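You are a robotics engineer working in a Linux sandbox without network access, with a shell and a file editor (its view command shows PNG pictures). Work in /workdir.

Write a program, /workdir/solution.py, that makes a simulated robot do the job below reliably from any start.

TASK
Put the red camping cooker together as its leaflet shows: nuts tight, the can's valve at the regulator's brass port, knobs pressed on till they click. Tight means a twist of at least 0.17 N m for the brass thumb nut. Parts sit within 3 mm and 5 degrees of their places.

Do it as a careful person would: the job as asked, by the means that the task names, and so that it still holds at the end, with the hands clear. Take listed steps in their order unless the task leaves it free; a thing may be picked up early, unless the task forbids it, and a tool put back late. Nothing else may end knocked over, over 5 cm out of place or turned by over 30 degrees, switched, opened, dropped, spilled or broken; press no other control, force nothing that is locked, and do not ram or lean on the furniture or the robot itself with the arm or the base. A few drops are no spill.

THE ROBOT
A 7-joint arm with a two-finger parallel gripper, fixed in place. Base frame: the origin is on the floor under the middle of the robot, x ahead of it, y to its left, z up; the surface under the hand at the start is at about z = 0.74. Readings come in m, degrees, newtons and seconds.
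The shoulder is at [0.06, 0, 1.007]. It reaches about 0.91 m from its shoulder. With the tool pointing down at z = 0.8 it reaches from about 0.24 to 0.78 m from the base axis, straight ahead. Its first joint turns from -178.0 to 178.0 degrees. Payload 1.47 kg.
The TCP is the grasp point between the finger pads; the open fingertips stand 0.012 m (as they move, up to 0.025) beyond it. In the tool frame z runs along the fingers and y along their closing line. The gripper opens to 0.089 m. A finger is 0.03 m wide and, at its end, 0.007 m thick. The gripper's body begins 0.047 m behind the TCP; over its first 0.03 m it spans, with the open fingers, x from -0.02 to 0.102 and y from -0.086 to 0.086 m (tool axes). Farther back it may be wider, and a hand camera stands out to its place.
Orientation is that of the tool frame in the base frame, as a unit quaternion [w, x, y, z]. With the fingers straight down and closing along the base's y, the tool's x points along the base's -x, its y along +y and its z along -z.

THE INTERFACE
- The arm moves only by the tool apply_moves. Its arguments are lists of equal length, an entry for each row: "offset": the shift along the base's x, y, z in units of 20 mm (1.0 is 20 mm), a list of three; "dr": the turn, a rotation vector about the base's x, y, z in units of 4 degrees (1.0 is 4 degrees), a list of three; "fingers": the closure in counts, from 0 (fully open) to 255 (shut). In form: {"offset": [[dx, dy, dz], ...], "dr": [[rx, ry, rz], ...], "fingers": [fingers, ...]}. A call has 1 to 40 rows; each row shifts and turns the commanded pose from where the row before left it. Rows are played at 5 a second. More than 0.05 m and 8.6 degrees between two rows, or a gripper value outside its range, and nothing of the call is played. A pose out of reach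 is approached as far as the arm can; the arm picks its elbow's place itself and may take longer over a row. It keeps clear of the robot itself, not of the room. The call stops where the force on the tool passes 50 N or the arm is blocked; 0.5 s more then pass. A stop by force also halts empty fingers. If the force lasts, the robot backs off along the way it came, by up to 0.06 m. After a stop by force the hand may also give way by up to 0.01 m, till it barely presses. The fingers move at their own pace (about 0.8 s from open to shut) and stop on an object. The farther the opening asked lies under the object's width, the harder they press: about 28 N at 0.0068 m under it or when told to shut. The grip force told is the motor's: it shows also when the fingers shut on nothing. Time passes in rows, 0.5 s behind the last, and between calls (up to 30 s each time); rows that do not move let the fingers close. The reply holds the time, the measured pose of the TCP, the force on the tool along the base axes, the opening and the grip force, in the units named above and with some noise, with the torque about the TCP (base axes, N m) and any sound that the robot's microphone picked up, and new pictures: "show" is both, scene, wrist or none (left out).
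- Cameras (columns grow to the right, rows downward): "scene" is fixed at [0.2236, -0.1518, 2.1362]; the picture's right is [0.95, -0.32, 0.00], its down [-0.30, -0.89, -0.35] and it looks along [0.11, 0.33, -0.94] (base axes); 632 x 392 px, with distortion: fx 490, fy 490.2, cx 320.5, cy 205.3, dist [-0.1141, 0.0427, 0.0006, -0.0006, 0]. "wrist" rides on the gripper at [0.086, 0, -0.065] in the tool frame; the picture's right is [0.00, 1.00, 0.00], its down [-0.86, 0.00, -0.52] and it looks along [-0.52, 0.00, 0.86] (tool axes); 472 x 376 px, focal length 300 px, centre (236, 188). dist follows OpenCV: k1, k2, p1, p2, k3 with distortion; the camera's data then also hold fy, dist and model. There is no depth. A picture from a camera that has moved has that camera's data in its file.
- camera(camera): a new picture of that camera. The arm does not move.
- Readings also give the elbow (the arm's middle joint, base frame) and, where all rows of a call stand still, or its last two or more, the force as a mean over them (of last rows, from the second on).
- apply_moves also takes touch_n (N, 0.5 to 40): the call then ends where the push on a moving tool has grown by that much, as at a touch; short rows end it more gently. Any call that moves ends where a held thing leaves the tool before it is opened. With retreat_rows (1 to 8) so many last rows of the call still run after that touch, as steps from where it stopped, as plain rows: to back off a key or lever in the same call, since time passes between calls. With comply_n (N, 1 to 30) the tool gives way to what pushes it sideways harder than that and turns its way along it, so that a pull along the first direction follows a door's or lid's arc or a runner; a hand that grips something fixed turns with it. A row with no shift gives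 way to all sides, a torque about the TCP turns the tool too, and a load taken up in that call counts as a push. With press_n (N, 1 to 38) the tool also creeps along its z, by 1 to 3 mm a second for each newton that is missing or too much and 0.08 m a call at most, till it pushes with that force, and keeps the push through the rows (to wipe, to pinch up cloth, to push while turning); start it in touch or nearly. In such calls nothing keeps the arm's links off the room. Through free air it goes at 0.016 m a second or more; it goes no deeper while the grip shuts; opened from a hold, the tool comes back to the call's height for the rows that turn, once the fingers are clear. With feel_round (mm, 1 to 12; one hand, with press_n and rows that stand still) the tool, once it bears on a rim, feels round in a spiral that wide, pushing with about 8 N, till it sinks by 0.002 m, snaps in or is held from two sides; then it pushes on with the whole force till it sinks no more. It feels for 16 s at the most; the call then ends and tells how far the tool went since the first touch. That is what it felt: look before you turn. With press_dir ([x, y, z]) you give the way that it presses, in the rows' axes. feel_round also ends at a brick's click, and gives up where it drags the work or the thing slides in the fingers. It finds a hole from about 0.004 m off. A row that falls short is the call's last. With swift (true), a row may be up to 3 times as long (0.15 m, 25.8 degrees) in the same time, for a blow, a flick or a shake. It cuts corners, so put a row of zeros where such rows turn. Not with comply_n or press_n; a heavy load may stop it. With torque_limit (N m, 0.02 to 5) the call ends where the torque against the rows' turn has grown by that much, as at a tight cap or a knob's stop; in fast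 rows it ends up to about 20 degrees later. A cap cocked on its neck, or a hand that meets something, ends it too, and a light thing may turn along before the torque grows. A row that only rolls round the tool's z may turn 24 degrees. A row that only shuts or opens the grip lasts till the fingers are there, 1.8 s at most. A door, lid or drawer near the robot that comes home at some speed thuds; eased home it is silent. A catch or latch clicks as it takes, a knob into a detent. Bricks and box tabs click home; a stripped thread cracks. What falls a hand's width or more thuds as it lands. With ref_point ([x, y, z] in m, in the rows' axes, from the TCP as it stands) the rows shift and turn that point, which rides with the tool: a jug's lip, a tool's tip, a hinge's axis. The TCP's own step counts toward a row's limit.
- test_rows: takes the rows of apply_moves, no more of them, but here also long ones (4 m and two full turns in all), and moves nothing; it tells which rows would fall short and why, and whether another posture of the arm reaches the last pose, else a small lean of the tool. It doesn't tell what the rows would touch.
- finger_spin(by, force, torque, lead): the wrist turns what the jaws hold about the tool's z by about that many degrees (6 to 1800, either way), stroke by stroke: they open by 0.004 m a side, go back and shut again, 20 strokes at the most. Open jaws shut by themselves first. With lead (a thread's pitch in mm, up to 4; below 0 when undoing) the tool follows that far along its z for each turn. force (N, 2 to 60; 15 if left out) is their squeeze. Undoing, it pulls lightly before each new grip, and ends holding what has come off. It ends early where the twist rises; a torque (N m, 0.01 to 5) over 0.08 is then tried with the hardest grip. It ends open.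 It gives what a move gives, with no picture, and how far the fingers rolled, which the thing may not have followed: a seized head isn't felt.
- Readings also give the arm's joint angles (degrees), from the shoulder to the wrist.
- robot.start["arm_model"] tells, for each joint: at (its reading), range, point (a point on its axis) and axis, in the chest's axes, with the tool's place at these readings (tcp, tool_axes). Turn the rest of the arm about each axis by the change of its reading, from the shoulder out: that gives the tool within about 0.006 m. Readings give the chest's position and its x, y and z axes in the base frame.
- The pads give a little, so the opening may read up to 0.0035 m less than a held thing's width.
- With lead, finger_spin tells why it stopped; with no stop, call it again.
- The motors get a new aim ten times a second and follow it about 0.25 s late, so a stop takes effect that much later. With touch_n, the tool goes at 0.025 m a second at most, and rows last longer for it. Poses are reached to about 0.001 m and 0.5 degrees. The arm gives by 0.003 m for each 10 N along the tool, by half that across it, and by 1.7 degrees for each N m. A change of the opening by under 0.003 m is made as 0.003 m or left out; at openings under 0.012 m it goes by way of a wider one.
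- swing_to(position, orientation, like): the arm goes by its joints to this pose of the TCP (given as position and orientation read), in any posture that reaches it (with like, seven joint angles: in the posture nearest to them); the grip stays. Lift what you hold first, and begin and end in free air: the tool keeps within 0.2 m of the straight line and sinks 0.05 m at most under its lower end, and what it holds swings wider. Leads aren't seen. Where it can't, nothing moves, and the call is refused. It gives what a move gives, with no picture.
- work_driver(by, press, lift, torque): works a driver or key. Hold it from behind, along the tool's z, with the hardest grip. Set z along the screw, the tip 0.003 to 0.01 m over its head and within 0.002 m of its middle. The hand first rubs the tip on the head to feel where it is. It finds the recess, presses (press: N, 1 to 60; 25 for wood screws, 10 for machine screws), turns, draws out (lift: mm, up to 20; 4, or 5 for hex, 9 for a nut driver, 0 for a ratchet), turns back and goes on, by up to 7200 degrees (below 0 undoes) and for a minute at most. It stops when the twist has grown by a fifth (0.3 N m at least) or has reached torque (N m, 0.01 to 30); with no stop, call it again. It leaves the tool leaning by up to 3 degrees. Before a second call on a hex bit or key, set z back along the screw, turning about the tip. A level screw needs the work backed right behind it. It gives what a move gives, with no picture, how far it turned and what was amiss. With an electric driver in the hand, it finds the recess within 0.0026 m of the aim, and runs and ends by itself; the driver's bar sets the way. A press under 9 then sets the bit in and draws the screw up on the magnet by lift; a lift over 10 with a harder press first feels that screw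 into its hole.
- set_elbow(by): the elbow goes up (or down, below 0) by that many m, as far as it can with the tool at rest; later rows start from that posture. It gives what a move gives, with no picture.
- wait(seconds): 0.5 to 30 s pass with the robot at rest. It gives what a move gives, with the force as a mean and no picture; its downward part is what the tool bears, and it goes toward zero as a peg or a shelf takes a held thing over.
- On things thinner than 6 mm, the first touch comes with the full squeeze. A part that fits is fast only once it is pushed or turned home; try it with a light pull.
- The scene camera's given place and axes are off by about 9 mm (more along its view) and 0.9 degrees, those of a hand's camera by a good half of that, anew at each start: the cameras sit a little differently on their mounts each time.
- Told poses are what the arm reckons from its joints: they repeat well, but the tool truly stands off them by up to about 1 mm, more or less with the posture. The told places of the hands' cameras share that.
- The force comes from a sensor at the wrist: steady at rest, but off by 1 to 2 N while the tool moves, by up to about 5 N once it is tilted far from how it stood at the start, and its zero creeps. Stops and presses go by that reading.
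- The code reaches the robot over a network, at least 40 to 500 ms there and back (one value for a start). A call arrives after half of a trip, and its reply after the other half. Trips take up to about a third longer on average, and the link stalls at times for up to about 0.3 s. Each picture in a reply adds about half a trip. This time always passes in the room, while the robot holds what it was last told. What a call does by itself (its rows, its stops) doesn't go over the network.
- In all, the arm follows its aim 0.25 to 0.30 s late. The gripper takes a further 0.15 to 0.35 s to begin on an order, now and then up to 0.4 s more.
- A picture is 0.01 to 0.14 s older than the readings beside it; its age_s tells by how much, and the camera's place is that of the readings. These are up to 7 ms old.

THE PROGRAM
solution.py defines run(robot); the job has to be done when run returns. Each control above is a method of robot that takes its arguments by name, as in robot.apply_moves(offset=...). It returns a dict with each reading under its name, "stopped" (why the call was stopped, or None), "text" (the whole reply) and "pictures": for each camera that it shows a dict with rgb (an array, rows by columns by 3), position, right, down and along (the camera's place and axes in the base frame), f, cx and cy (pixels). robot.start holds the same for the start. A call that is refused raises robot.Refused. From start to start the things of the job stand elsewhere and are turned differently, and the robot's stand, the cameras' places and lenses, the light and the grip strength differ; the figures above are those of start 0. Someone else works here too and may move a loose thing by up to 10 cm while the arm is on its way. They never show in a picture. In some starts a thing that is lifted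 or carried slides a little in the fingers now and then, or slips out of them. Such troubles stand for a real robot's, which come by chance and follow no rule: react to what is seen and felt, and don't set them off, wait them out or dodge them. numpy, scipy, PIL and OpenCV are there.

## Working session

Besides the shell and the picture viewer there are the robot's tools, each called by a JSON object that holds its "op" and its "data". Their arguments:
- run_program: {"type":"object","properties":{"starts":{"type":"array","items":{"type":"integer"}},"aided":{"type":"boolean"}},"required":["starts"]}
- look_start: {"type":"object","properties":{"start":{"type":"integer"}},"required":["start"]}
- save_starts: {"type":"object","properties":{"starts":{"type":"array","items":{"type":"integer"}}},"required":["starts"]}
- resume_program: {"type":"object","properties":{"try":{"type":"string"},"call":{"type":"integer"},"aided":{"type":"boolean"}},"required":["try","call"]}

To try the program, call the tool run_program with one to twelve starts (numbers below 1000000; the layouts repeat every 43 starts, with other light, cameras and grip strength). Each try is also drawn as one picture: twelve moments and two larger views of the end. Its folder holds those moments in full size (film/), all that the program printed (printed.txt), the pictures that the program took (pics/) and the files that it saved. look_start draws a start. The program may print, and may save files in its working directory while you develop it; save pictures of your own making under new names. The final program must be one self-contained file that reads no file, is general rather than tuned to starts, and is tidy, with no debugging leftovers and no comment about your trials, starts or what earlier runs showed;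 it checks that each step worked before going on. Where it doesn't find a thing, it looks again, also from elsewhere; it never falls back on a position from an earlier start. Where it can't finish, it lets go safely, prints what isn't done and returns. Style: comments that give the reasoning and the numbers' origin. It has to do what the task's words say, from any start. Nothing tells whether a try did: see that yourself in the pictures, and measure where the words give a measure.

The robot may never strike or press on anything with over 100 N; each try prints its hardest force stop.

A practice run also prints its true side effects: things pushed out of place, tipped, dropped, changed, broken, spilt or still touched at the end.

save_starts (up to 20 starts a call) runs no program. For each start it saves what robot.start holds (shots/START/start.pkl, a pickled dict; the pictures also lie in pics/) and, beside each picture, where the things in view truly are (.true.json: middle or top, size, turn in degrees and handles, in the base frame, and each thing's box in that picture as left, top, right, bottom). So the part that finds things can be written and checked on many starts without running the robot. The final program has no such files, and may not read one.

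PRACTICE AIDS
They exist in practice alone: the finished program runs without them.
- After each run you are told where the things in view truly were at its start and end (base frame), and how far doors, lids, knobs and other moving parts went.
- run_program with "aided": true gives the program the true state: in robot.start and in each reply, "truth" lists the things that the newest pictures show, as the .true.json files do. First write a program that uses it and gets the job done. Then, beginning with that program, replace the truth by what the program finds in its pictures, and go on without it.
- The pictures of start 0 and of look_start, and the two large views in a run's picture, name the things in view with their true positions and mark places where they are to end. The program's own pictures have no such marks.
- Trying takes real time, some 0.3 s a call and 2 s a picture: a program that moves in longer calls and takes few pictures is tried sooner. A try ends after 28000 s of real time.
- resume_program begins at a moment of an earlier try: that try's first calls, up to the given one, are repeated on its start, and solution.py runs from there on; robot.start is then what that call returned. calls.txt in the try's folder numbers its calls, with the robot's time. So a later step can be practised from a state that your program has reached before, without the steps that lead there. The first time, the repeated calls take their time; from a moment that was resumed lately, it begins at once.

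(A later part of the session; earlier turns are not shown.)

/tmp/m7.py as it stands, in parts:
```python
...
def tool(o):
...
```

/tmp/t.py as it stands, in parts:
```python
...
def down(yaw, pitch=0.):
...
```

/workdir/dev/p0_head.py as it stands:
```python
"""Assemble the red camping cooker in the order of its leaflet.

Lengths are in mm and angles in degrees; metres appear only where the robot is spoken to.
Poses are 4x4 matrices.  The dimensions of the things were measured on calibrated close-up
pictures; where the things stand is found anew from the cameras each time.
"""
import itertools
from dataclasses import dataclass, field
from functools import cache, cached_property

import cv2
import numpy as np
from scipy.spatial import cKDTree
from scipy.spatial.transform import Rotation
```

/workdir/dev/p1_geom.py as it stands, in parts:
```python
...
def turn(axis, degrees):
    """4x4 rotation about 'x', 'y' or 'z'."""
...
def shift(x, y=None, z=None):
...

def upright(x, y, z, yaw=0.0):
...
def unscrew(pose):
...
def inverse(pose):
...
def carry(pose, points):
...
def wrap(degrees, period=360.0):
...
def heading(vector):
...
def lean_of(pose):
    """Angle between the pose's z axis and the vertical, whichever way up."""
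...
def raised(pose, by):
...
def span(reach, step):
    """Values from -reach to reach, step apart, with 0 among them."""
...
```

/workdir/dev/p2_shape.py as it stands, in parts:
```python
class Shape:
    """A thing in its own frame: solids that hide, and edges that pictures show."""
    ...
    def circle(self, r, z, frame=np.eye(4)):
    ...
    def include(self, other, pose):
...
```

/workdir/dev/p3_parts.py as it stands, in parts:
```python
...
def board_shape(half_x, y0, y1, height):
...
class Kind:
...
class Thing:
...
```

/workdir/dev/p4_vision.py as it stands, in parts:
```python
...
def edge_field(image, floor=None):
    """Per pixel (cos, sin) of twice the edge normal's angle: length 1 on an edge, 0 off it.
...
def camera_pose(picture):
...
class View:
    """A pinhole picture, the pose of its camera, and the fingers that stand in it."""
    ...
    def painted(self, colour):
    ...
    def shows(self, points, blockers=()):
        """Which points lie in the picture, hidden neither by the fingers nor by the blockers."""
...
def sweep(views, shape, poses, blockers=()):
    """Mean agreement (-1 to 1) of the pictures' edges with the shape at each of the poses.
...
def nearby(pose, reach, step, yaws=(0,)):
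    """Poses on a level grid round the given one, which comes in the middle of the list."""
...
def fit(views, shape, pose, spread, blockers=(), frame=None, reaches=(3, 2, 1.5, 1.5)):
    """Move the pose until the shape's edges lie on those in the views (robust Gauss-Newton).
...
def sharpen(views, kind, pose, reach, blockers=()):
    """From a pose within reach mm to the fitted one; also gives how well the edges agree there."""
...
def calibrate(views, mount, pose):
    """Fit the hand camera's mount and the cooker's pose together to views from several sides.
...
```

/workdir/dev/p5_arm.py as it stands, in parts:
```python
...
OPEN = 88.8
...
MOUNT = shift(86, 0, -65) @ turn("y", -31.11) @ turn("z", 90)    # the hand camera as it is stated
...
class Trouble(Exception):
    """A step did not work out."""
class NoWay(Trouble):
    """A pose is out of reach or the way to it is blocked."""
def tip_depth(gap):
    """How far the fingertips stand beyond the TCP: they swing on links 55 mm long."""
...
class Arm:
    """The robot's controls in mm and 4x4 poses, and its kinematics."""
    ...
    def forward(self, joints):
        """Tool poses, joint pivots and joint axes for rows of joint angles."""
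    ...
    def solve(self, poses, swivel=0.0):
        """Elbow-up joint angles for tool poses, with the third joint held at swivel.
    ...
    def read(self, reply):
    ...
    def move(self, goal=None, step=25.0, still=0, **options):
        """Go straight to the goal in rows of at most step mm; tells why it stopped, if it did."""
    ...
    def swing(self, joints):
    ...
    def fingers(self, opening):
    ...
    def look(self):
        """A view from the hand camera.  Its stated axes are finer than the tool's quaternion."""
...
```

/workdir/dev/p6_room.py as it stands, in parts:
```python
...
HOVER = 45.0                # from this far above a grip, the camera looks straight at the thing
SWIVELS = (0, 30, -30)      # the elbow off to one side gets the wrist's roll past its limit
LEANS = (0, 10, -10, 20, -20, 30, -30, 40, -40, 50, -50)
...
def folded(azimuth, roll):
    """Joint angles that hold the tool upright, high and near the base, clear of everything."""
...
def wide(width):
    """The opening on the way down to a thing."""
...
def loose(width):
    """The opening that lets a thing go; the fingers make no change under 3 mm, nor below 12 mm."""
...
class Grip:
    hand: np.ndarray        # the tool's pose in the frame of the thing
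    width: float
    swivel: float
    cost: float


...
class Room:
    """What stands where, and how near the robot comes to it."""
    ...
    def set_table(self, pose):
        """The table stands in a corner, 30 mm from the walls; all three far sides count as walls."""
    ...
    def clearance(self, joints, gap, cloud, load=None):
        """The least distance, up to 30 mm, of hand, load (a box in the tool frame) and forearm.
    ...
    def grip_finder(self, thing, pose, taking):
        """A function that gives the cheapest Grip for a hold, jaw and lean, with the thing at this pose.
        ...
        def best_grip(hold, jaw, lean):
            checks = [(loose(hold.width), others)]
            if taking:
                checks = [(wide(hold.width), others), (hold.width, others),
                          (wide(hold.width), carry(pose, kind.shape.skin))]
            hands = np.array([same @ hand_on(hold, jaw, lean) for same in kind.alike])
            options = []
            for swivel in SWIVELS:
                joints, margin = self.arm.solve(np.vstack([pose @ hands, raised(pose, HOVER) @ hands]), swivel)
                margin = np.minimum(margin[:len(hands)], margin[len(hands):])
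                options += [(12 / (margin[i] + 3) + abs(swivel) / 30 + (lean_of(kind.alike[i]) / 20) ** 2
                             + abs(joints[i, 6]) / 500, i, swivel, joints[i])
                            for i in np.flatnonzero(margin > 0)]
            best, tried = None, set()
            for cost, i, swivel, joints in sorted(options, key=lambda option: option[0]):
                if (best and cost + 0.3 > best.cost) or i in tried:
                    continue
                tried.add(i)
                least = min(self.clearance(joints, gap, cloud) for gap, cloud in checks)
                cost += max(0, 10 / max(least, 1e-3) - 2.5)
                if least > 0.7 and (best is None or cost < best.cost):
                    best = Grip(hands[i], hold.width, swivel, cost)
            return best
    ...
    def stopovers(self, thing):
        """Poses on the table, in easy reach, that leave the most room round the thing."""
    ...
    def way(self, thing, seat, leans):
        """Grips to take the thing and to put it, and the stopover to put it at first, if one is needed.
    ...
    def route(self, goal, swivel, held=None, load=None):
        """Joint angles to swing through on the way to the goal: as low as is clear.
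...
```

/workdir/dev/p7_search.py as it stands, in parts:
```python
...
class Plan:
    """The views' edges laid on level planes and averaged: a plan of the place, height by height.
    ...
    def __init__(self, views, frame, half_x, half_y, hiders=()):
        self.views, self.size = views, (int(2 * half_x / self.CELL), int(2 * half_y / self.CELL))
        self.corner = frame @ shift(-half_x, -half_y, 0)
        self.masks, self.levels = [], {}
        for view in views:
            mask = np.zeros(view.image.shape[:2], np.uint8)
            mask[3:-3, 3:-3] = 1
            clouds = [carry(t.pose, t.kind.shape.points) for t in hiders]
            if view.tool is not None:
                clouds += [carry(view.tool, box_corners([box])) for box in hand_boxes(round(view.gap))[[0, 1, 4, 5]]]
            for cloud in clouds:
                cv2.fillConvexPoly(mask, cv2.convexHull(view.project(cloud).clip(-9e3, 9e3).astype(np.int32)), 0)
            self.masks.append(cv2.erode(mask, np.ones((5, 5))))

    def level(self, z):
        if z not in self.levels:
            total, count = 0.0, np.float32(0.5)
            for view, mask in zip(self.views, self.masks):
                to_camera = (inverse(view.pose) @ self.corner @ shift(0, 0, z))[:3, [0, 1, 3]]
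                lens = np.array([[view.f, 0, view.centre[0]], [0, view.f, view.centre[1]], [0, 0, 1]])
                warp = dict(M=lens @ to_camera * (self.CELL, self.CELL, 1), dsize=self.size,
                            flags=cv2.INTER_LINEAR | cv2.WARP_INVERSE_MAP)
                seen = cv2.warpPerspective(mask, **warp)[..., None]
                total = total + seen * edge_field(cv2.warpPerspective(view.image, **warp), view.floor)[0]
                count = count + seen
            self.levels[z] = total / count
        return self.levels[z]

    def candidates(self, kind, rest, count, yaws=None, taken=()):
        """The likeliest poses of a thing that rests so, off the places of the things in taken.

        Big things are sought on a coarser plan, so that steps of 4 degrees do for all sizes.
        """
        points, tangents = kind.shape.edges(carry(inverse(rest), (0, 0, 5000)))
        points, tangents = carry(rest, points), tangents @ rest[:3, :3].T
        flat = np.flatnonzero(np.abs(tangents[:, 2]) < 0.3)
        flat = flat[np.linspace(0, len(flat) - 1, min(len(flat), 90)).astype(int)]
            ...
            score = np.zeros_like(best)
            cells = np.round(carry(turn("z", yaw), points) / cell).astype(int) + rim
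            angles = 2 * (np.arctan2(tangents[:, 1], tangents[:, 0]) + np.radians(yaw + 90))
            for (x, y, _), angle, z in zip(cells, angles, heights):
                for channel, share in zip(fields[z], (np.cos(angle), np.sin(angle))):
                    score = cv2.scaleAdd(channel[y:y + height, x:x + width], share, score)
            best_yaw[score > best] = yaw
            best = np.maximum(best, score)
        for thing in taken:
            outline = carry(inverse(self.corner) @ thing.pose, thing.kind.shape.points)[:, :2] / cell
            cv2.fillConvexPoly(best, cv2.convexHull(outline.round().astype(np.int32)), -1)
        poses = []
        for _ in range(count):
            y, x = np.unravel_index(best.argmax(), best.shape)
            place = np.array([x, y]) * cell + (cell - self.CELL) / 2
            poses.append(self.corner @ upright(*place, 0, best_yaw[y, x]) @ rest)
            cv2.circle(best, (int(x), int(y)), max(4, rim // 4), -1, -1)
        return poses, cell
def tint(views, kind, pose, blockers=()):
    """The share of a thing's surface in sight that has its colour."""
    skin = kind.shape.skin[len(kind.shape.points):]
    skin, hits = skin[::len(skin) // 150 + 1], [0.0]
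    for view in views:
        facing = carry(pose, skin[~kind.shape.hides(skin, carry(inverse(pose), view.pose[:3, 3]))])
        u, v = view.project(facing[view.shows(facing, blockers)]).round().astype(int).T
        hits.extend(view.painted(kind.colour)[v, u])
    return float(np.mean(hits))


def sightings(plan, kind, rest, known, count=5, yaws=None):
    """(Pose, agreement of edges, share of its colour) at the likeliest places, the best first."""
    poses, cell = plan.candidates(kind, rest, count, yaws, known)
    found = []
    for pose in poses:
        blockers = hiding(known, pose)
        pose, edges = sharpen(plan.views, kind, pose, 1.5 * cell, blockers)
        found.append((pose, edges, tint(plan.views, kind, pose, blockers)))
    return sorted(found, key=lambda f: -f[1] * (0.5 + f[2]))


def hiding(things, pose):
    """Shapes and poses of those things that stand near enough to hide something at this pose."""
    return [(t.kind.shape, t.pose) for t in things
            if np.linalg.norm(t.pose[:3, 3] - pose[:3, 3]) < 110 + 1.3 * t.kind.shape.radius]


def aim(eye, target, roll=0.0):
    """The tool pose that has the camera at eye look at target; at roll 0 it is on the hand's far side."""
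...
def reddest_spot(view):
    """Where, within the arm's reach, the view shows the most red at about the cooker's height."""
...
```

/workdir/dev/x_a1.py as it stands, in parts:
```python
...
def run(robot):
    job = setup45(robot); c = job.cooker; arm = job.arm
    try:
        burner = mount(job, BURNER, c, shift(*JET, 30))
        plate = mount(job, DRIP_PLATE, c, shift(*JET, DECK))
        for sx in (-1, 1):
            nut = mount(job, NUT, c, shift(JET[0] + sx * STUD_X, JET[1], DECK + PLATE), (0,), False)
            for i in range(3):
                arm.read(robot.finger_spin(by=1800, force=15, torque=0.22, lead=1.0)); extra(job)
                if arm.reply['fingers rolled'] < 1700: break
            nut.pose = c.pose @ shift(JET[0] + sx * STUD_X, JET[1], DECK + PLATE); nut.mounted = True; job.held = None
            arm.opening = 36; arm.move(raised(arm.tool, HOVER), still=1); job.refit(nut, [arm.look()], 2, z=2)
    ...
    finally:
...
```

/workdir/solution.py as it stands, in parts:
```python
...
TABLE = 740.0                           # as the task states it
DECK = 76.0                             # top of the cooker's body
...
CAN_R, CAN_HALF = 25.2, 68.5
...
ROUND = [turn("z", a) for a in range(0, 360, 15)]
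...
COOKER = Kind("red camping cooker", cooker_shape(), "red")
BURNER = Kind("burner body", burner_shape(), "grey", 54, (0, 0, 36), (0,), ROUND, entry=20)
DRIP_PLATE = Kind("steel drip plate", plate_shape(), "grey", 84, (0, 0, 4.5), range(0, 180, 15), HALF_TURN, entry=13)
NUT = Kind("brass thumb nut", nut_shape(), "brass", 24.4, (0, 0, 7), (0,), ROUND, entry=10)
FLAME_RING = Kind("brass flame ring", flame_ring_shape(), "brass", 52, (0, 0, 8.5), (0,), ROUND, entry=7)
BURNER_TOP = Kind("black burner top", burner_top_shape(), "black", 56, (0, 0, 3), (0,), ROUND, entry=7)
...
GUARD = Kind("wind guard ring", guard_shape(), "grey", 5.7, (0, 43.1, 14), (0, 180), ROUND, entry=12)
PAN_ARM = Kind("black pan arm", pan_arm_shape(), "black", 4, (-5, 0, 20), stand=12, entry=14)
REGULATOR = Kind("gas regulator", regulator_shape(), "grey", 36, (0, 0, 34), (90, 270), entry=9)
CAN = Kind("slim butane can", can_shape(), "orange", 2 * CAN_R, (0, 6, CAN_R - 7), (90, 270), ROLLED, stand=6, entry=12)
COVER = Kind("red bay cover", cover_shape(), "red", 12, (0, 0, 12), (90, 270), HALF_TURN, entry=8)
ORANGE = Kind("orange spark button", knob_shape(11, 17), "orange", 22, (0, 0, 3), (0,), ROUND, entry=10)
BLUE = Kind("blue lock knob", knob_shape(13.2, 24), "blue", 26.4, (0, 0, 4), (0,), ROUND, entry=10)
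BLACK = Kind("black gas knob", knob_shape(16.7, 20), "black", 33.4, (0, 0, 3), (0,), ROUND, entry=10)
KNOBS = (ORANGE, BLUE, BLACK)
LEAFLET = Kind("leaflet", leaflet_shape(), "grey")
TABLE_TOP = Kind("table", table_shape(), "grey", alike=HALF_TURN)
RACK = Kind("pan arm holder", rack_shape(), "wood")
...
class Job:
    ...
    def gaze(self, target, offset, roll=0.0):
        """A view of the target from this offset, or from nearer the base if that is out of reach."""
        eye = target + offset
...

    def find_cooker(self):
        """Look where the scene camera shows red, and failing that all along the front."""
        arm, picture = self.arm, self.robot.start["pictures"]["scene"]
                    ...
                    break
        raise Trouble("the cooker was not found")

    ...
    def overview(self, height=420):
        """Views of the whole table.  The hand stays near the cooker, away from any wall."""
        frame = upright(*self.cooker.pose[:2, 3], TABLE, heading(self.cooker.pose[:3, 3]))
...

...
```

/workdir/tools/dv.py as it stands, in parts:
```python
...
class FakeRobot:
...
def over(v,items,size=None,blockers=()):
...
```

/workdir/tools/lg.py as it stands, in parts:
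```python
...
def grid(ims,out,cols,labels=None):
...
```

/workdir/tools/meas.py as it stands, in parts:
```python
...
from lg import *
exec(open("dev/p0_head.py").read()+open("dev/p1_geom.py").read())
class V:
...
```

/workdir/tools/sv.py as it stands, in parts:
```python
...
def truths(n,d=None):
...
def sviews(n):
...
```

```bash
cd /workdir && python3 - <<'EOF'
s=open('dev/p7_search.py').read()
i=s.index('    def level(self, z):');j=s.index('    def candidates(')
s=s[:i]+'''    def flatten(self, z, layer):
        """The mean over the views of layer(view, warp), where warp lays a picture on the height z."""
        total, count = 0.0, np.float32(0.5)
        for view, mask in zip(self.views, self.masks):
            to_camera = (inverse(view.pose) @ self.corner @ shift(0, 0, z))[:3, [0, 1, 3]]
            lens = np.array([[view.f, 0, view.centre[0]], [0, view.f, view.centre[1]], [0, 0, 1]])
            warp = partial(cv2.warpPerspective, M=lens @ to_camera * (self.CELL, self.CELL, 1), dsize=self.size,
                           flags=cv2.INTER_LINEAR | cv2.WARP_INVERSE_MAP)
            seen = warp(mask)[..., None]
            total, count = total + seen * layer(view, warp), count + seen
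        return total / count

    def level(self, z):
        if z not in self.levels:
            self.levels[z] = self.flatten(z, lambda view, warp: edge_field(warp(view.image), view.floor)[0])
        return self.levels[z]

'''+s[j:]
s=s.replace('''        for thing in taken:
            outline''','''        paint = self.flatten(np.median(heights), lambda view, warp: warp(np.float32(view.painted(kind.colour)))[..., None])
        best *= np.minimum(1, 0.3 + 8 * cv2.blur(cv2.resize(paint, (width, height)), (2 * rim - 3,) * 2))
        for thing in taken:
            outline''')
i=s.index('def sightings(');j=s.index('def hiding(')
s=s[:i]+'''def sighting(plan, kind, rest, known, yaws=None):
    """The best fit of a thing that rests so, and its merit from 0 to 1: its edges, if its colour is there."""
    poses, cell = plan.candidates(kind, rest, 5, yaws, known)
    found = []
    for pose in poses:
        blockers = hiding(known, pose)
        pose, edges = sharpen(plan.views, kind, pose, 1.5 * cell, blockers)
        if kind in (DRIP_PLATE, REGULATOR):
            # Only small marks, the stud holes or the port and arrow, tell these turns apart.
            turns = [pose @ turn("z", a) for a in (0, 90, 180)]
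            pose, edges = max((sharpen(plan.views, kind, p, 2, blockers) for p in turns), key=lambda f: f[1])
        found.append((pose, edges * min(1, 0.3 + 7 * tint(plan.views, kind, pose, blockers))))
    return max(found, key=lambda f: f[1])


'''+s[j:]
open('dev/p7_search.py','w').write(s)
s=open('dev/p0_head.py').read()
s=s.replace("import cache, cached_property","import cache, cached_property, partial")
open('dev/p0_head.py','w').write(s)
EOF
cat > dev/p8_job.py <<'EOF'


# ---------------------------------------------------------------- knowing where things are

SURE = 0.5                  # merit from which a sighting counts; chance matches stay under it
# Big things first, so that no small one is found in the details of a big one.
WANTED = (DRIP_PLATE, COVER, RACK, CAN, GUARD, BURNER, BURNER_TOP, FLAME_RING, REGULATOR, BLACK, BLUE, ORANGE, NUT, NUT)


class Scout:
    """Carries the camera about and keeps the room up to date."""

    def __init__(self, robot):
        self.robot = robot
        self.arm = Arm(robot)
        self.room = Room(self.arm)
        self.cooker = None
        self.held, self.grip = None, None       # the thing in the hand, and its pose in the tool frame

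    def travel(self, goal, swivel=0):
        load = None
        if self.held:
            skin = carry(self.grip, self.held.kind.shape.skin)
            load = np.array([skin.min(0), skin.max(0)])
        for choice in sorted(SWIVELS, key=lambda s: abs(s - swivel)):
            try:
                for joints in self.room.route(goal, choice, self.held, load):
                    self.arm.swing(joints)
            except NoWay:
                continue
            if self.arm.move(goal, still=1):
                raise Trouble(f"the arm was stopped on its way: {self.arm.reply['stopped']}")
            return
        raise NoWay("the arm found no clear way to a pose")

    def visit(self, goals):
        """A view from the first of these tool poses that the hand can get to with room to spare."""
        joints, margins = self.arm.solve(goals)
        cloud = self.room.cloud(self.held)
        for goal, q, margin in zip(goals, joints, margins):
            if margin > 3 and self.room.clearance(q, self.arm.gap, cloud) > 20:
                try:
                    self.travel(goal)
                except NoWay:
                    continue
                return [self.arm.look()]
        return []

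    def gaze(self, target, offset, roll=0.0):
        """A view of the target from this offset, or from nearer the base if that is out of reach."""
        eye = target + offset
        inward = -np.r_[eye[:2], 0] / np.linalg.norm(eye[:2])
        return self.visit([aim(eye + pull * inward, target, roll) for pull in (0, 50, -50, 100, -100, 150, 220, 300)])

    def close_up(self, target, sides, distance=200):
        """A slanting view of the target from one of these sides (headings), the steeper the better."""
        goals = []
        for slant, side in itertools.product((31, 15, 45, 60), sides):
            eye = target + carry(turn("z", side) @ turn("y", slant), (0, 0, distance))
            goals += [aim(eye, target, side - heading(eye) + roll) for roll in (0, 180, 90, -90)]
        return self.visit(sorted(goals, key=lambda goal: lean_of(goal) // 10))

    def find_cooker(self):
        """Look where the scene camera shows red, and failing that all along the front."""
        picture = self.robot.start["pictures"]["scene"]
        guesses = [reddest_spot(View(picture, camera_pose(picture)))]
        guesses += [carry(turn("z", a), (520, 0, TABLE + DECK)) for a in (0, 40, -25, 70)]
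        for guess in (g for g in guesses if g is not None):
            # The hand may start close to a wall, so it turns away from there before it unfolds.
            self.arm.swing(folded(heading(guess), self.arm.joints[6]))
            for _ in range(2):
                views = self.gaze(guess, carry(turn("z", heading(guess)), (450, 0, TABLE + 480)) - guess)
                if not views:
                    break
                pose, merit = sighting(Plan(views, upright(*guess[:2], TABLE), 350, 350), COOKER, np.eye(4), [])
                note("cooker", unscrew(pose), merit)
                if merit > 0.62:
                    return pose
                guess = reddest_spot(views[0])
                if guess is None:
                    break
        raise Trouble("the cooker was not found")

    def calibrate_camera(self):
        """Find the cooker, and with it how the hand camera truly sits; gives the views taken."""
        for _ in range(3):
            pose, views = self.find_cooker(), []
            self.cooker = Thing(COOKER, pose, mounted=True)
            self.room.things = [self.cooker]
            middle = carry(pose, (0, 0, DECK))
            for roll, slant in ((0, 0), (90, 0), (90, 31), (0, 31), (-90, 31), (-90, 0)):
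                offset = carry(turn("z", heading(middle) + roll) @ turn("y", slant), (0, 0, 320))
                views += self.gaze(middle, offset, roll)
            mount, self.cooker.pose, found = calibrate(views, self.arm.mount, pose)
            note("mount", unscrew(inverse(MOUNT) @ mount), unscrew(self.cooker.pose), len(views), found)
            if len(views) >= 4 and found > 0.82:
                self.arm.mount = mount
                return views
        raise Trouble("the views of the cooker do not agree")

    def overview(self):
        """Views of the whole table.  The hand stays near the cooker, away from any wall."""
        frame = upright(*self.cooker.pose[:2, 3], TABLE, heading(self.cooker.pose[:3, 3]))
        views = []
        for ahead, left in ((-1, -1), (1, -1), (1, 0), (1, 1), (-1, 1), (-1, 0)):
            target = carry(frame, (-20 + 130 * ahead, 290 * left, 0))
            views += self.gaze(target, carry(frame, (-40 + 80 * ahead, 220 * left, 420)) - target)
        return views

    def comb(self):
        """Nearer views of the table, tile by tile."""
        tiles = [(x, y) for x in (-330, -110, 110, 330) for y in (-260, -60, 140) if y < 0 or abs(x) > 200]
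        return [view for x, y in tiles for view in self.gaze(carry(self.room.table, (x, y, 0)), (0, 0, 330))]

    def survey(self):
        """Find the table, the leaflet and every part; parts that stay unfound are sought when they are due."""
        room, cooker = self.room, self.cooker
        views = self.calibrate_camera()
        cooker = self.cooker
        frame = upright(*cooker.pose[:2, 3], TABLE, heading(cooker.pose[:3, 3]) - 90)
        for _ in range(2):
            views += self.overview()
            table, merit = sighting(Plan(views, frame, 720, 620, [cooker]), TABLE_TOP, np.eye(4), [], range(-90, 90, 2))
            note("table", unscrew(table), merit)
            if merit > 0.55:
                break
        else:
            raise Trouble("the edges of the table were not found")
        room.set_table(table)
        rear = Plan(views, table @ shift(0, TABLE_Y / 2, 0), TABLE_X, TABLE_Y / 2, [cooker])
        leaflet, merit = sighting(rear, LEAFLET, np.eye(4), [], range(-20, 21, 2))
        note("leaflet", unscrew(inverse(table) @ leaflet), merit)
        room.things.append(Thing(LEAFLET, leaflet))
        missing = self.identify(views, WANTED)
        if missing:
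            self.identify(self.comb(), missing)

    def identify(self, views, kinds, frame=None, half=(TABLE_X + 25, TABLE_Y + 25)):
        """Add to the room the things of these kinds that the views show; gives the kinds not found."""
        room, missing = self.room, []
        known = [t for t in room.things if not t.lost and t.kind is not CAN_REST]
        plan = Plan(views, room.table if frame is None else frame, *half, [t for t in known if t.kind in (COOKER, LEAFLET)])
        for kind in kinds:
            pose, merit = max((sighting(plan, kind, shift(0, 0, z), known) for z in {0, kind.stand}), key=lambda f: f[1])
            new = [Thing(kind, pose)]
            if kind is RACK:
                new, merit = self.racked(views, pose, known)
            elif kind is CAN and not any(t.kind is CAN_REST for t in room.things):
                room.things.append(Thing(CAN_REST, raised(pose, TABLE - pose[2, 3])))
            note("found", kind, pose, merit)
            if merit > SURE:
                known += new
                room.things += new
            else:
                missing.append(kind)
        return missing

    def racked(self, views, pose, known):
        """The holder and the pan arms in it, which may point either way; and the merit of the best."""
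        options = []
        for rack in (pose, pose @ turn("z", 180)):
            fits = [sharpen(views, PAN_ARM, rack @ slot, 2, hiding(known, rack)) for slot in SLOTS]
            best = max(merit for _, merit in fits)
            note("racked", np.array([merit for _, merit in fits]), [unscrew(inverse(rack @ s) @ p)[[0, 1, 5]] for s, (p, _) in zip(SLOTS, fits)][:2])
            options.append(([Thing(RACK, rack)] + [Thing(PAN_ARM, p) for p, merit in fits if merit > 0.7 * best], best))
        return max(options, key=lambda option: option[1])

    def seek(self, kind):
        """A loose thing of this kind; if none is known, look round its last place, then everywhere."""
        room = self.room
        for wider in (False, True):
            lost = [t for t in room.things if t.kind is kind and t.lost]
            loose_ones = [t for t in room.things if t.kind is kind and not t.mounted and not t.lost]
            if loose_ones and not lost:
                return loose_ones[0]
            sought = RACK if kind is PAN_ARM else kind
            for thing in room.things:
                thing.lost |= sought is RACK and thing.kind in (RACK, PAN_ARM) and not thing.mounted
            self.arm.fingers(OPEN)
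            if lost and not wider:
                spot = np.r_[lost[0].pose[:2, 3], TABLE]
                views = self.gaze(spot, (0, 0, 330))
                for side in (90, -90):
                    views += self.close_up(spot, [heading(spot) + side, heading(spot) + 1.6 * side], 300)
                missing = not views or self.identify(views, [sought], shift(spot), (190, 190))
            else:
                missing = self.identify(self.overview() + self.comb(), [sought])
            if not missing:
                room.things = [t for t in room.things if not (t.lost and t.kind in (kind, sought))]
                return next(t for t in room.things if t.kind is kind and not t.mounted)
        raise Trouble(f"the {kind.name} was not found")

    def refit(self, thing, views, reach, spread):
        """Fit a thing that is within reach mm of its pose; gives the share of its edges found."""
        shape = thing.kind.shape
        blockers = hiding([t for t in self.room.things if t is not thing], thing.pose)
        poses = nearby(thing.pose, reach, 1.0, (0,) if thing.kind.alike is ROUND else span(reach / 2, 2))
        pose, found = fit(views, shape, poses[sweep(views, shape, poses, blockers).argmax()], spread, blockers)
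        note("refit", thing, pose, found, views, blockers)
        thing.pose = pose
        return found

    def refit_cooker(self, views):
        """Fit the cooker and what is on it as one, so that the arm's own error at this pose cancels."""
        built, whole = [t for t in self.room.things if t.mounted], Shape()
        for thing in built:
            whole.include(thing.kind.shape, inverse(self.cooker.pose) @ thing.pose)
        blockers = [(self.held.kind.shape, views[0].tool @ self.grip)] if self.held else []
        pose, found = fit(views, whole, self.cooker.pose, level(1, 0.3, 0.7), blockers)
        note("refit", self.cooker, pose, found, views, blockers)
        if found > 0.5:
            change = pose @ inverse(self.cooker.pose)
            for thing in built:
                thing.pose = change @ thing.pose
        return found
EOF
cat > dev/p9_work.py <<'EOF'


# ---------------------------------------------------------------- the work

TOUCH = 6.0                 # N; well over the force reading's error in motion, too little to shift a grip
SEATED = 2.5                # a part that stops this near its seat drops home when it is let go


class Fitter(Scout):
    """Takes the parts and fits them."""

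    def holding(self):
        """Whether the opening is still the held thing's width; the pads give by up to 3.5 mm."""
        return -min(4, 0.6 * self.width) < self.arm.gap - self.width < 3

    def follow(self, view):
        """Find the held thing in the fingers, where it may have slid or turned between the pads."""
        thing, shape = self.held, self.held.kind.shape
        pads = view.tool @ shift(0, 0, tip_depth(self.arm.gap) - 8)
        thing.pose = view.tool @ self.grip
        slips = np.array(list(itertools.product(span(15, 3), span(8, 1), span(10, 1))))
        poses = [pads @ shift(x, 0, z) @ turn("y", a) @ inverse(pads) @ thing.pose for a, x, z in slips]
        scores = sweep([view], shape, poses)
        best = (scores - np.abs(slips) @ (0.004, 0.008, 0.004)).argmax()
        slid = scores[best] > scores[len(poses) // 2] + 0.12
        spread = np.array([0.5, 0.5, 0.5, 0, 1.5, 0.3] if slid else [0.3, 0.5, 0.2, 0, 0, 0.5])
        pose, found = fit([view], shape, poses[best] if slid else thing.pose, spread, frame=pads)
        note("held", thing, pose, found, [view], (), slips[best], scores[best], scores[len(poses) // 2])
        thing.pose, self.grip = pose, inverse(view.tool) @ pose
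        if not self.holding():
            raise Trouble(f"the {thing.kind.name} is no longer in the fingers")

    def take(self, thing, pick, least):
        """Look, go down round the thing, look again and close; least is the share of edges to be found."""
        arm, kind, views = self.arm, thing.kind, []
        arm.fingers(wide(pick.width))
        if kind is PAN_ARM:
            # From the grip it is seen edge-on, which leaves its place along its length open.
            across = heading(thing.pose[:3, 1])
            views = self.close_up(carry(thing.pose, (-10, 0, 25)), (across, across + 180))
        self.travel(raised(thing.pose @ pick.hand, HOVER), pick.swivel)
        thing.lost = True
        views.append(arm.look())
        if self.refit(thing, views, 6, level(2, 2, 0.5)) < least:
            raise Trouble(f"the {kind.name} is not where it was")
        for height in (HOVER - 12, 6, 0):
            if arm.move(raised(thing.pose @ pick.hand, height), step=5, still=1, touch_n=TOUCH):
                raise Trouble(f"the fingers met something on the way down to the {kind.name}")
        views.append(arm.look())
        if self.refit(thing, views[-1:], 0, level(0.3, 0.3)) < 0.7 * least:
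            raise Trouble(f"the {kind.name} has moved away")
        self.refit(thing, views, 0, level(1, 1, 0.7))
        arm.fingers(max(0, pick.width - 9))         # 7 mm under the width gives the full 28 N
        self.width = pick.width
        if not self.holding():
            raise Trouble(f"the fingers did not close on the {kind.name}")
        self.held, self.grip, thing.lost, thing.mounted = thing, inverse(arm.tool) @ thing.pose, False, False
        self.follow(arm.look())
        if arm.move(raised(arm.tool, HOVER), step=10):
            raise Trouble(f"lifting the {kind.name} was stopped: {arm.reply['stopped']}")

    def bring(self, place, put, on_cooker):
        """Bring the held thing just over place(), which moves as the cooker is refitted; gives the tool's goal."""
        arm, kind = self.arm, self.held.kind
        same = min(kind.alike, key=lambda s: np.abs(s @ inverse(self.grip) - put.hand)[:3, :3].sum())

        def goal():
            return place() @ same @ inverse(self.grip)

        self.travel(raised(goal(), kind.entry + 28), put.swivel)
        for height in (10, 3):
            view = arm.look()
            self.follow(view)
            if on_cooker:
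                self.refit_cooker([view])
            if arm.move(raised(goal(), kind.entry + height), step=5, still=1, touch_n=TOUCH):
                note("early", arm.tool[2, 3] - goal()[2, 3], arm.reply["stopped"])
                break
        return goal()

    def lower(self, goal):
        """Go down till the held thing touches; gives how far it is still over its place."""
        self.arm.move(raised(goal, -2), step=1.2, touch_n=TOUCH)
        note("lowered", self.arm.tool[:3, 3] - goal[:3, 3], self.arm.force, (self.arm.reply["stopped"] or "")[:60])
        return self.arm.tool[2, 3] - goal[2, 3]

    def feel_in(self, goal, force):
        """Feel round for the opening and push in; gives how far the thing is still over its place."""
        self.arm.move(still=3, press_n=force, press_dir=[0, 0, -1], feel_round=3)
        note("felt", self.arm.tool[:3, 3] - goal[:3, 3], self.arm.force, self.arm.reply["stopped"], self.arm.reply.get("heard"))
        return self.arm.tool[2, 3] - goal[2, 3]

    def let_go(self):
        thing, arm = self.held, self.arm
        thing.pose, self.held = arm.tool @ self.grip, None
        arm.fingers(max(arm.gap, loose(self.width)))
        arm.move(raised(arm.tool, HOVER), step=8, still=1)

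    def set_down(self, spot, put):
        thing = self.held
        self.lower(self.bring(lambda: spot, put, False))
        self.let_go()
        thing.pose = spot @ shift(*(inverse(spot) @ thing.pose)[:2, 3], 0)

    def screw_down(self, goal):
        """Turn the nut down its stud, some 7 turns of 1 mm, till the twist is well over the 0.17 N m asked for."""
        arm = self.arm
        for _ in range(6):
            stopped = arm.read(self.robot.finger_spin(by=1800, force=15, torque=0.25, lead=1.0))
            note("spin", arm.tool[:3, 3] - goal[:3, 3], stopped, arm.reply.get("heard"), arm.reply.get("fingers rolled"), arm.joints[6])
            if stopped and "torque" in stopped:
                return True
        return False

    def fit_in(self, host, seat, put):
        """Put the held part in its seat, and let go only once it is down."""
        arm, thing, kind = self.arm, self.held, self.held.kind
        for _ in range(3):
            goal = self.bring(lambda: host.pose @ seat, put, True)
            short = self.lower(goal)
            if kind in KNOBS:
                self.feel_in(goal, 32)
                done = bool(arm.reply.get("heard"))
            elif kind is NUT:
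                done = short < 7 or self.feel_in(goal, 8) < 8.5
                if done and not self.screw_down(goal):
                    raise Trouble("a nut does not get tight")
            else:
                done = short < SEATED or self.feel_in(goal, 10) < SEATED
            if done:
                self.let_go()
                thing.pose = host.pose @ seat
                return
            arm.move(raised(goal, kind.entry + 20), step=8)
        raise Trouble(f"the {kind.name} does not go into its place")

    def sits(self, thing, place):
        """Whether two views from different sides show the part at its place."""
        views = [self.arm.look()]
        side = heading(views[0].pose[:3, 3] - thing.pose[:3, 3])
        views += self.close_up(carry(thing.pose, thing.kind.holds[0].tips), (side + 90, side - 90))
        self.refit_cooker(views)
        thing.pose = place()
        found = self.refit(thing, views, 2, np.array([1.5, 1.5, 1.5, 1.5, 1.5, 1.5]))
        off = inverse(place()) @ thing.pose
        note("sits", unscrew(off), found)
        return found > 0.35 and np.linalg.norm(off[:3, 3]) < 2.8 and lean_of(off) < 4.5

    def free_hand(self):
        """After a mishap: lift the hand clear, and set down what it still holds."""
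        arm, thing = self.arm, self.held
        if thing and not self.holding():
            thing.pose, thing.lost, self.held = arm.tool @ self.grip, True, None
        if arm.tool[2, 3] < TABLE + 170:
            arm.move(raised(arm.tool, HOVER), step=8, still=1)
        if self.held:
            hold = min(thing.kind.holds, key=lambda h: abs(h.width - self.width))
            for spot in self.room.stopovers(thing):
                put = self.room.grip_finder(thing, spot, False)(hold, *self.stance)
                if put:
                    self.set_down(spot, put)
                    return
            raise NoWay(f"there is no room to set the {thing.kind.name} down")

    def mount(self, kind, host_kind, seat):
        """Do one step of the leaflet, and do it again where something went amiss."""
        host = next(t for t in self.room.things if t.kind is host_kind and t.mounted)
        leans = (0,) if kind is NUT else LEANS      # a nut is spun about the tool's own axis
        mishaps = 0
        while True:
            thing = self.seek(kind)
            try:
                pick, put, spot = self.room.way(thing, host.pose @ seat, leans)
                note("way", kind.name, put.stance, pick.cost, put.cost, spot is not None)
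                self.stance = put.stance
                self.take(thing, pick, max(0.35, 0.55 - 0.07 * mishaps))
                if spot is not None:
                    self.set_down(spot, put)
                    mishaps += 0.5
                    continue
                self.fit_in(host, seat, put)
                if self.sits(thing, lambda: host.pose @ seat):
                    thing.mounted = True
                    return
                thing.mounted = True
                note("NOT SEATED")
                return
            except Trouble as trouble:
                note("TROUBLE", trouble)
                mishaps += 1
                self.free_hand()
                if mishaps > 5:
                    raise

    def withdraw(self):
        arm = self.arm
        self.travel(arm.forward(folded(arm.joints[0], arm.joints[6])[None])[0][0])


def run(robot):
    fitter, done = Fitter(robot), 0
    note("job", fitter)
    try:
        fitter.survey()
        for step in STEPS:
            fitter.mount(*step)
            done += 1
        print("The cooker is put together.")
    except Trouble as trouble:
        print(f"Stopped because {trouble}. Not fitted:", ", ".join(kind.name for kind, _, _ in STEPS[done:]))
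    try:
        fitter.withdraw()
    except Trouble as trouble:
        print(f"The hand could not be drawn back: {trouble}")
    note("end")
EOF
python3 - <<'EOF'
s=open('/workdir/dev/p6_room.py').read()
s=s.replace('''    width: float
    swivel: float''','''    width: float
    stance: tuple           # jaw and lean
    swivel: float''').replace("Grip(hands[i], hold.width, swivel, cost)","Grip(hands[i], hold.width, (jaw, lean), swivel, cost)")
open('/workdir/dev/p6_room.py','w').write(s)
EOF
cat > dev/x_dev.py <<'EOF'


# ---- development only
import pickle, time
np.set_printoptions(precision=1, suppress=True, linewidth=200)
LOG, JOB, TRUTH = [], [], [[]]
KINDS = {k.name: k for k in (COOKER, BURNER, DRIP_PLATE, NUT, FLAME_RING, BURNER_TOP, GUARD, PAN_ARM, REGULATOR, CAN, COVER, ORANGE, BLUE, BLACK, LEAFLET, RACK, CAN_REST)}
MID = {COOKER: (0, 0, 44.5), BURNER: (0, 0, 27.1), DRIP_PLATE: (0, 0, 8.5), NUT: (0, 0, 11), FLAME_RING: (0, 0, 9.6), BURNER_TOP: (0, 0, 8.5), GUARD: (0, 0, 14), PAN_ARM: (-15.5, 0, 22),
       REGULATOR: (0, 2, 27), CAN: (0, 0, CAN_R), COVER: (0, 0, 13), ORANGE: (0, 0, 8.5), BLUE: (0, 0, 12), BLACK: (0, 0, 10)}
def vs_truth(kind, pose):
    c = [t for t in TRUTH[0] if t['name'] == kind.name]
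    if not c or kind not in MID: return ''
    m = carry(pose, MID[kind]); t = min(c, key=lambda t: np.linalg.norm(1000 * np.array(t['centre']) - m))
    return f"T{1000 * np.array(t['centre']) - m} tilt{t.get('tilt')}/{lean_of(pose):.0f}" + ('' if kind.alike is ROUND else f" yaw{wrap(t['yaw'] - heading(pose[:3, 0]), 180):.0f}")
def note(what, *a):
    if what == "job":
        JOB.append(a[0]); robot = a[0].robot; cam = robot.camera
        def camera(**k):
            r = cam(**k); TRUTH[0] = r.get('truth') or []; return r
        try: robot.camera = camera
        except Exception as e: print('no spy', e)
        return
    t = f"t={JOB[0].arm.reply['t']:.0f}" if JOB else ''
    if what == "end": print(t, 'cpu', time.process_time()); save_log()
    elif what == "found": print(f"  found {a[0].name} {a[1][:3, 3]} m={a[2]:.2f}", vs_truth(a[0], a[1]))
    elif what in ("refit", "held"):
        thing, pose, found, views, blockers = a[:5]
        d = np.r_[pose[:3, 3] - thing.pose[:3, 3], unscrew(pose @ inverse(thing.pose))[3:]]
        print(f"  [{len(LOG)}] {t} {what} {thing.kind.name} d={d} f={found:.2f} gap={JOB[0].arm.gap:.1f}", vs_truth(thing.kind, pose), *(f'{x:.2f}' if np.isscalar(x) else x for x in a[5:]))
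        v = views[-1]
        LOG.append(dict(what=what, name=thing.kind.name, before=thing.pose.copy(), pose=pose.copy(), found=found, rgb=v.image.clip(0, 255).astype('u1'), cam=v.pose, tool=v.tool, gap=v.gap, truth=TRUTH[0],
                        things=[(t.kind.name, t.pose.copy()) for t in JOB[0].room.things if t is not thing]))
    else:
        print(" ", t, what, *(f'{x:.2f}' if isinstance(x, float) else x for x in a))
def save_log():
    pickle.dump(LOG, open("log.pkl", "wb"))
EOF
cat > /tmp/a.py <<'EOF'
exec(open('/workdir/tools/sv.py').read());exec(open('/workdir/dev/x_dev.py').read())
for n in map(int,sys.argv[1:]):
    d,V,c=sviews(n);t0=time.time();TRUTH[0]=truths(n,d);print('START',n)
    j=Fitter(FakeRobot(n));j.cooker=c;j.room.things=[c]
    j.calibrate_camera=lambda:V[:6];j.overview=lambda:V[6:];j.comb=lambda:V
    j.survey();print(time.time()-t0)
EOF
python3 /tmp/a.py 1 20 6 7 9 > /tmp/o1 & python3 /tmp/a.py 39 41 15 31 35 > /tmp/o2; wait; head -20 /tmp/o1; cat /tmp/o1 /tmp/o2 | grep -E "START|table|leaflet|racked|m=0\.[0-5]|yaw-?[1-9][0-9]|T.*[ \[-][4-9]\.|T.*[0-9][0-9]\." | cut -c1-150
```

```text
START 1
   table [470.7 428.2 740.    0.    0.  -45.2] 0.19
   table [469.7 429.1 740.   -0.   -0.  -45.1] 0.17
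START 1
   table [470.7 428.2 740.    0.    0.  -45.2] 0.19
   table [469.7 429.1 740.   -0.   -0.  -45.1] 0.17
START 39
   table [437.1 464.7 740.    0.    0.  -44.9] 0.25
   table [437.1 464.6 740.    0.    0.  -44.9] 0.24Traceback (most recent call last):
  File "/tmp/a.py", line 6, in <module>
    j.survey();print(time.time()-t0)
    ~~~~~~~~^^
  File "/workdir/dev/p8_job.py", line 128, in survey
    raise Trouble("the edges of the table were not found")
Trouble: the edges of the table were not found
Traceback (most recent call last):
  File "/tmp/a.py", line 6, in <module>
    j.survey();print(time.time()-t0)
    ~~~~~~~~^^
  File "/workdir/dev/p8_job.py", line 128, in survey
    raise Trouble("the edges of the table were not found")
Trouble: the edges of the table were not found
```

```bash
cd /workdir && python3 - <<'EOF'
s=open('dev/p7_search.py').read()
s=s.replace("skin, hits = skin[::len(skin) // 150 + 1], [0.0]","skin, hits = skin[::len(skin) // 150 + 1], []")
s=s.replace("    return float(np.mean(hits))","    return float(np.mean(hits)) if hits else 1.0")
s=s.replace('''    for view in views:
        facing = carry(pose''','''    for view in views if kind.colour != "any" else ():
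        facing = carry(pose''')
open('dev/p7_search.py','w').write(s)
EOF
python3 /tmp/a.py 1 20 6 7 9 > /tmp/o1 & python3 /tmp/a.py 39 41 15 31 35 > /tmp/o2; wait; head -20 /tmp/o1; cat /tmp/o1 /tmp/o2 | tail -n +21 | grep -E "START|table|leaflet|racked|m=0\.[0-5]|yaw-?[1-9][0-9]|T.*[ \[-][4-9]\..*tilt|T.*[0-9][0-9]\..*tilt" | cut -c1-150
```

```text
START 1
   table [470.7 428.2 740.    0.    0.  -45.2] 0.64
   leaflet [-10.3 140.2  -0.   -0.    0.    0.1] 0.66
  found steel drip plate [ 98.4 507.4 740. ] m=0.69 T[-0.4 -0.4 -0.5] tilt0/0 yaw0
  found red bay cover [741.4 253.9 740. ] m=0.85 T[0.6 1.1 0. ] tilt0/0 yaw1
   racked [0.5 0.5 0.5 0.5] [array([ 0.1, -0.4, -0.9]), array([-0.5,  0.5,  0.6])]
   racked [0.4 0.4 0.3 0.3] [array([ 0.1, -0.3, -0.5]), array([-0.4,  0.4,  0.6])]
  found pan arm holder [501.2 134.4 740. ] m=0.54 
  found slim butane can [661.2 137.9 746. ] m=0.74 T[ 0.8  1.1 -0.2] tilt90/0 yaw-0
  found wind guard ring [158.7 680.8 740. ] m=0.79 T[-0.7  0.2 -0. ] tilt0/0
  found burner body [276.8 538.  740. ] m=0.71 T[-0.8  0.  -0.1] tilt0/0
  found black burner top [320.9 314.  740. ] m=0.88 T[ 0.1  0.  -0.5] tilt0/0
  found brass flame ring [177.8 303.3 740. ] m=0.82 T[ 0.2 -0.3 -0.6] tilt0/0
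  found gas regulator [554.5 -22.1 740. ] m=0.70 T[ 0.1 -0.1  0. ] tilt0/0 yaw1
  found black gas knob [576.3  51.7 740. ] m=0.81 T[0.7 0.3 0. ] tilt0/0
  found blue lock knob [692.6  67.3 740. ] m=0.74 
  found orange spark button [739.6 102.3 740. ] m=0.85 
  found brass thumb nut [348.4 143.8 740. ] m=0.82 T[0.6 0.2 0. ] tilt0/0
  found brass thumb nut [293.3 211.  740. ] m=0.81 T[ 0.7 -0.   0. ] tilt0/0
30.260908842086792
START 20
   table [586.2 -79.4 740.    0.   -0.  -90.1] 0.71
   leaflet [ -9.2 148.1   0.    0.    0.    0.3] 0.52
   racked [0.6 0.6 0.5 0.5] [array([-0.5, -1.2, -1.8]), array([-0.7,  0. , -0.5])]
   racked [0.3 0.3 0.2 0.3] [array([ 0.4, -0.1,  0.8]), array([0.7, 2.4, 4.1])]
START 6
   table [612.5 428.5 740.    0.    0.  -45. ] 0.76
   leaflet [-10.3 139.5  -0.   -0.   -0.    0.2] 0.78
   racked [0.4 0.3 0.3 0.3] [array([ 1.5, -0.8, -1.5]), array([ 2.2, -0.8, -2.3])]
   racked [0.6 0.6 0.5 0.5] [array([-3.9, -0. , -1.4]), array([-3.1,  0. , -1. ])]
  found pan arm holder [626.2 149.7 740. ] m=0.55 
START 7
   table [575.3 323.6 740.    0.   -0.  -45. ] 0.82
   leaflet [ -9.  141.   -0.   -0.   -0.   -0.4] 0.65
   racked [0.3 0.3 0.3 0.3] [array([ 2.7,  0. , -0.3]), array([-1.1,  3.2,  2.9])]
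   racked [0.5 0.5 0.5 0.5] [array([-2.2,  1. ,  1.3]), array([-1.4, -1.3,  3.5])]
  found pan arm holder [560.3  40.5 740. ] m=0.48 
  found gas regulator [595.6 -45.3 740. ] m=0.51 T[ 1.3 -1.   0. ] tilt0/0 yaw-1
   racked [0.3 0.3 0.3 0.3] [array([ 2.7,  0. , -0.3]), array([-1.1,  3.2,  2.9])]
   racked [0.5 0.5 0.5 0.5] [array([-2.2,  1. ,  1.3]), array([-1.4, -1.3,  3.5])]
  found pan arm holder [560.3  40.5 740. ] m=0.48 
START 9
   table [612.2 358.9 740.    0.    0.  -45. ] 0.69
   leaflet [-76.8 128.5  -0.   -0.    0.   -1.3] 0.81
  found steel drip plate [231.8 413.  740. ] m=0.71 T[-0.8  0.  -0.5] tilt0/0 yaw-90
   racked [0.3 0.3 0.3 0.3] [array([ 0.6, -0.3,  0.2]), array([ 1.4, -0.3, -0.1])]
   racked [0.5 0.5 0.5 0.5] [array([-0.9, -0.2, -0.5]), array([-1.2,  0.5,  0.7])]
  found pan arm holder [607.7  85.7 740. ] m=0.53 
START 39
   table [437.1 464.7 740.    0.    0.  -44.9] 0.84
   leaflet [-61.7 120.9  -0.   -0.    0.    1.8] 0.69
  found steel drip plate [ 64.4 500.  740. ] m=0.58 T[-2.4  2.  -0.5] tilt0/0 yaw-0
   racked [0.6 0.5 0.5 0.5] [array([-0.6, -1.5,  1.3]), array([-2. , -0.7,  1.2])]
   racked [0.4 0.3 0.2 0.2] [array([-0.3,  2.8,  0.6]), array([1.1, 1.7, 2.6])]
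  found pan arm holder [423.2 173.8 740. ] m=0.56 
START 41
   table [541.2 428.9 740.    0.   -0.  -44.9] 0.80
   leaflet [  8.4 133.5  -0.   -0.   -0.    0.9] 0.75
  found steel drip plate [167.3 474.4 740. ] m=0.70 T[-0.3  1.6 -0.5] tilt0/0 yaw89
   racked [0.3 0.3 0.3 0.3] [array([ 1. , -0.5, -0.1]), array([-1.8,  1.2,  3. ])]
   racked [0.5 0.5 0.5 0.5] [array([-0.5,  0.3,  0.4]), array([-0.6, -0. , -0.1])]
  found pan arm holder [534.  119.5 740. ] m=0.54 
START 15
   table [ 585.6 -179.   740.     0.    -0.   -90.3] 0.76
   leaflet [-26.8 127.1  -0.   -0.    0.    0.5] 0.74
   racked [0.3 0.3 0.3 0.3] [array([ 2.3,  1.9, -2. ]), array([ 1.6,  1.2, -0.4])]
   racked [0.5 0.5 0.4 0.4] [array([-0.9, -2.6, -2.6]), array([-1.4, -1.4, -1.2])]
  found pan arm holder [ 377.  -396.4  740. ] m=0.53 
  found slim butane can [ 614.9 -548.9  746. ] m=0.67 T[ 5.1 -0.1 -0.2] tilt90/0 yaw-0
  found gas regulator [ 311.4 -503.1  740. ] m=0.56 T[ 0.7 -2.5  0. ] tilt0/0 yaw-0
START 31
   table [585.3  70.4 740.    0.   -0.  -90.1] 0.84
   leaflet [ -9.5 140.3  -0.   -0.    0.    0. ] 0.77
   racked [0.6 0.5 0.4 0.4] [array([-1.5,  0.2,  1.8]), array([-2.5,  0.4,  0.9])]
   racked [0.3 0.3 0.3 0.3] [array([1.1, 0.4, 2.4]), array([ 0.1,  1.8, -1.4])]
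  found pan arm holder [ 384.2 -134.8  740. ] m=0.56 
START 35
   table [540.6 499.7 740.   -0.   -0.  -45.2] 0.75
   leaflet [ -8.8 139.6  -0.   -0.    0.   -0.2] 0.71
   racked [0.3 0.3 0.3 0.2] [array([1.7, 0.6, 0.6]), array([ 0.6, -0. , -0.4])]
   racked [0.5 0.5 0.5 0.4] [array([-0.5, -0.1, -0. ]), array([-1.4, -0.2, -1. ])]
  found pan arm holder [541.9 213.7 740. ] m=0.54 
  found gas regulator [617.4  56.6 740. ] m=0.59 T[ 1.3 -0.8 -0. ] tilt0/0 yaw0
  found brass thumb nut [620.1  35.  740. ] m=0.81 T[-161.1   97.    -0. ] tilt0/0
```

```bash
cd /workdir && grep -A22 "START 35" /tmp/o2 | grep found; cat > /tmp/b.py <<'EOF'
exec(open('/workdir/tools/sv.py').read())
d,V,c=sviews(35);p=upright(620.1,35,740)
ims=[over(v,[(Kind('',board_shape(30,-30,30,1)).shape,p,(255,0,0)),(NUT.shape,p)],300) for v in V if v.shows(p[None,:3,3])[0]]
h=Shape(1.);
for x in(-73,73): h.circle(4.1,3,shift(x,0,0))
for n in (9,41):
    d,V,c=sviews(n);t=[t for t in truths(n,d) if t['name']==DRIP_PLATE.name][0];p=upright(*(1000*np.array(t['centre'][:2])),TABLE,t['yaw']);p,_=sharpen(V,DRIP_PLATE,p,2)
    print([[round(float(x),2) for x in sweep([v],h,[p,p@turn('z',90)],[(COOKER.shape,c.pose)])] for v in V])
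    ims+=[over(v,[(Kind('',board_shape(80,-80,80,1)).shape,p,(255,0,0))],300) for v in V if v.shows(carry(p,[(70,0,0),(-70,0,0)])).all()]
grid(ims,'/workdir/v/a.png',6)
EOF
python3 /tmp/b.py
```

```text
  found steel drip plate [135.1 558.  740. ] m=0.66 T[-0.1 -1.  -0.5] tilt0/0 yaw0
  found red bay cover [698.  350.8 740. ] m=0.78 T[1.  1.2 0. ] tilt0/0 yaw0
  found pan arm holder [541.9 213.7 740. ] m=0.54 
  found slim butane can [720.5 210.1 746. ] m=0.66 T[ 1.5  0.9 -0.2] tilt90/0 yaw-0
  found wind guard ring [385.9 765.3 740. ] m=0.82 T[-0.9 -1.3  0. ] tilt0/0
  found burner body [269.5 668.  740. ] m=0.65 T[-0.5 -1.  -0.1] tilt0/0
  found black burner top [425.  232.1 740. ] m=0.88 T[ 1.  -0.1 -0.5] tilt0/0
  found brass flame ring [290.  374.3 740. ] m=0.89 T[ 1.  -1.3 -0.6] tilt0/0
  found gas regulator [617.4  56.6 740. ] m=0.59 T[ 1.3 -0.8 -0. ] tilt0/0 yaw0
  found black gas knob [650.2 110.1 740. ] m=0.77 T[ 1.8 -0.1 -0. ] tilt0/0
  found blue lock knob [760.1 140.5 740. ] m=0.77 T[ 0.9  0.5 -0. ] tilt0/0
  found orange spark button [657.3  25.  740. ] m=0.86 T[ 1.7 -0.  -0.5] tilt0/0
  found brass thumb nut [366.8 288.9 740. ] m=0.83 T[ 1.2 -0.9  0. ] tilt0/0
  found brass thumb nut [620.1  35.  740. ] m=0.81 T[-161.1   97.    -0. ] tilt0/0
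[[0.0, 0.0], [0.0, 0.0], [0.0, 0.0], [0.34, -0.06], [0.0, 0.0], [0.0, 0.04], [0.0, 0.0], [0.0, 0.0], [0.0, 0.0], [0.0, 0.0], [0.7, -0.01], [0.57, 0.0]]
[[0.0, 0.0], [0.0, -0.0], [0.0, 0.0], [0.0, 0.0], [0.81, -0.0], [0.0, 0.0], [0.0, 0.0], [0.0, 0.0], [0.0, 0.0], [0.0, 0.0], [0.49, 0.01], [0.65, 0.01]]
```

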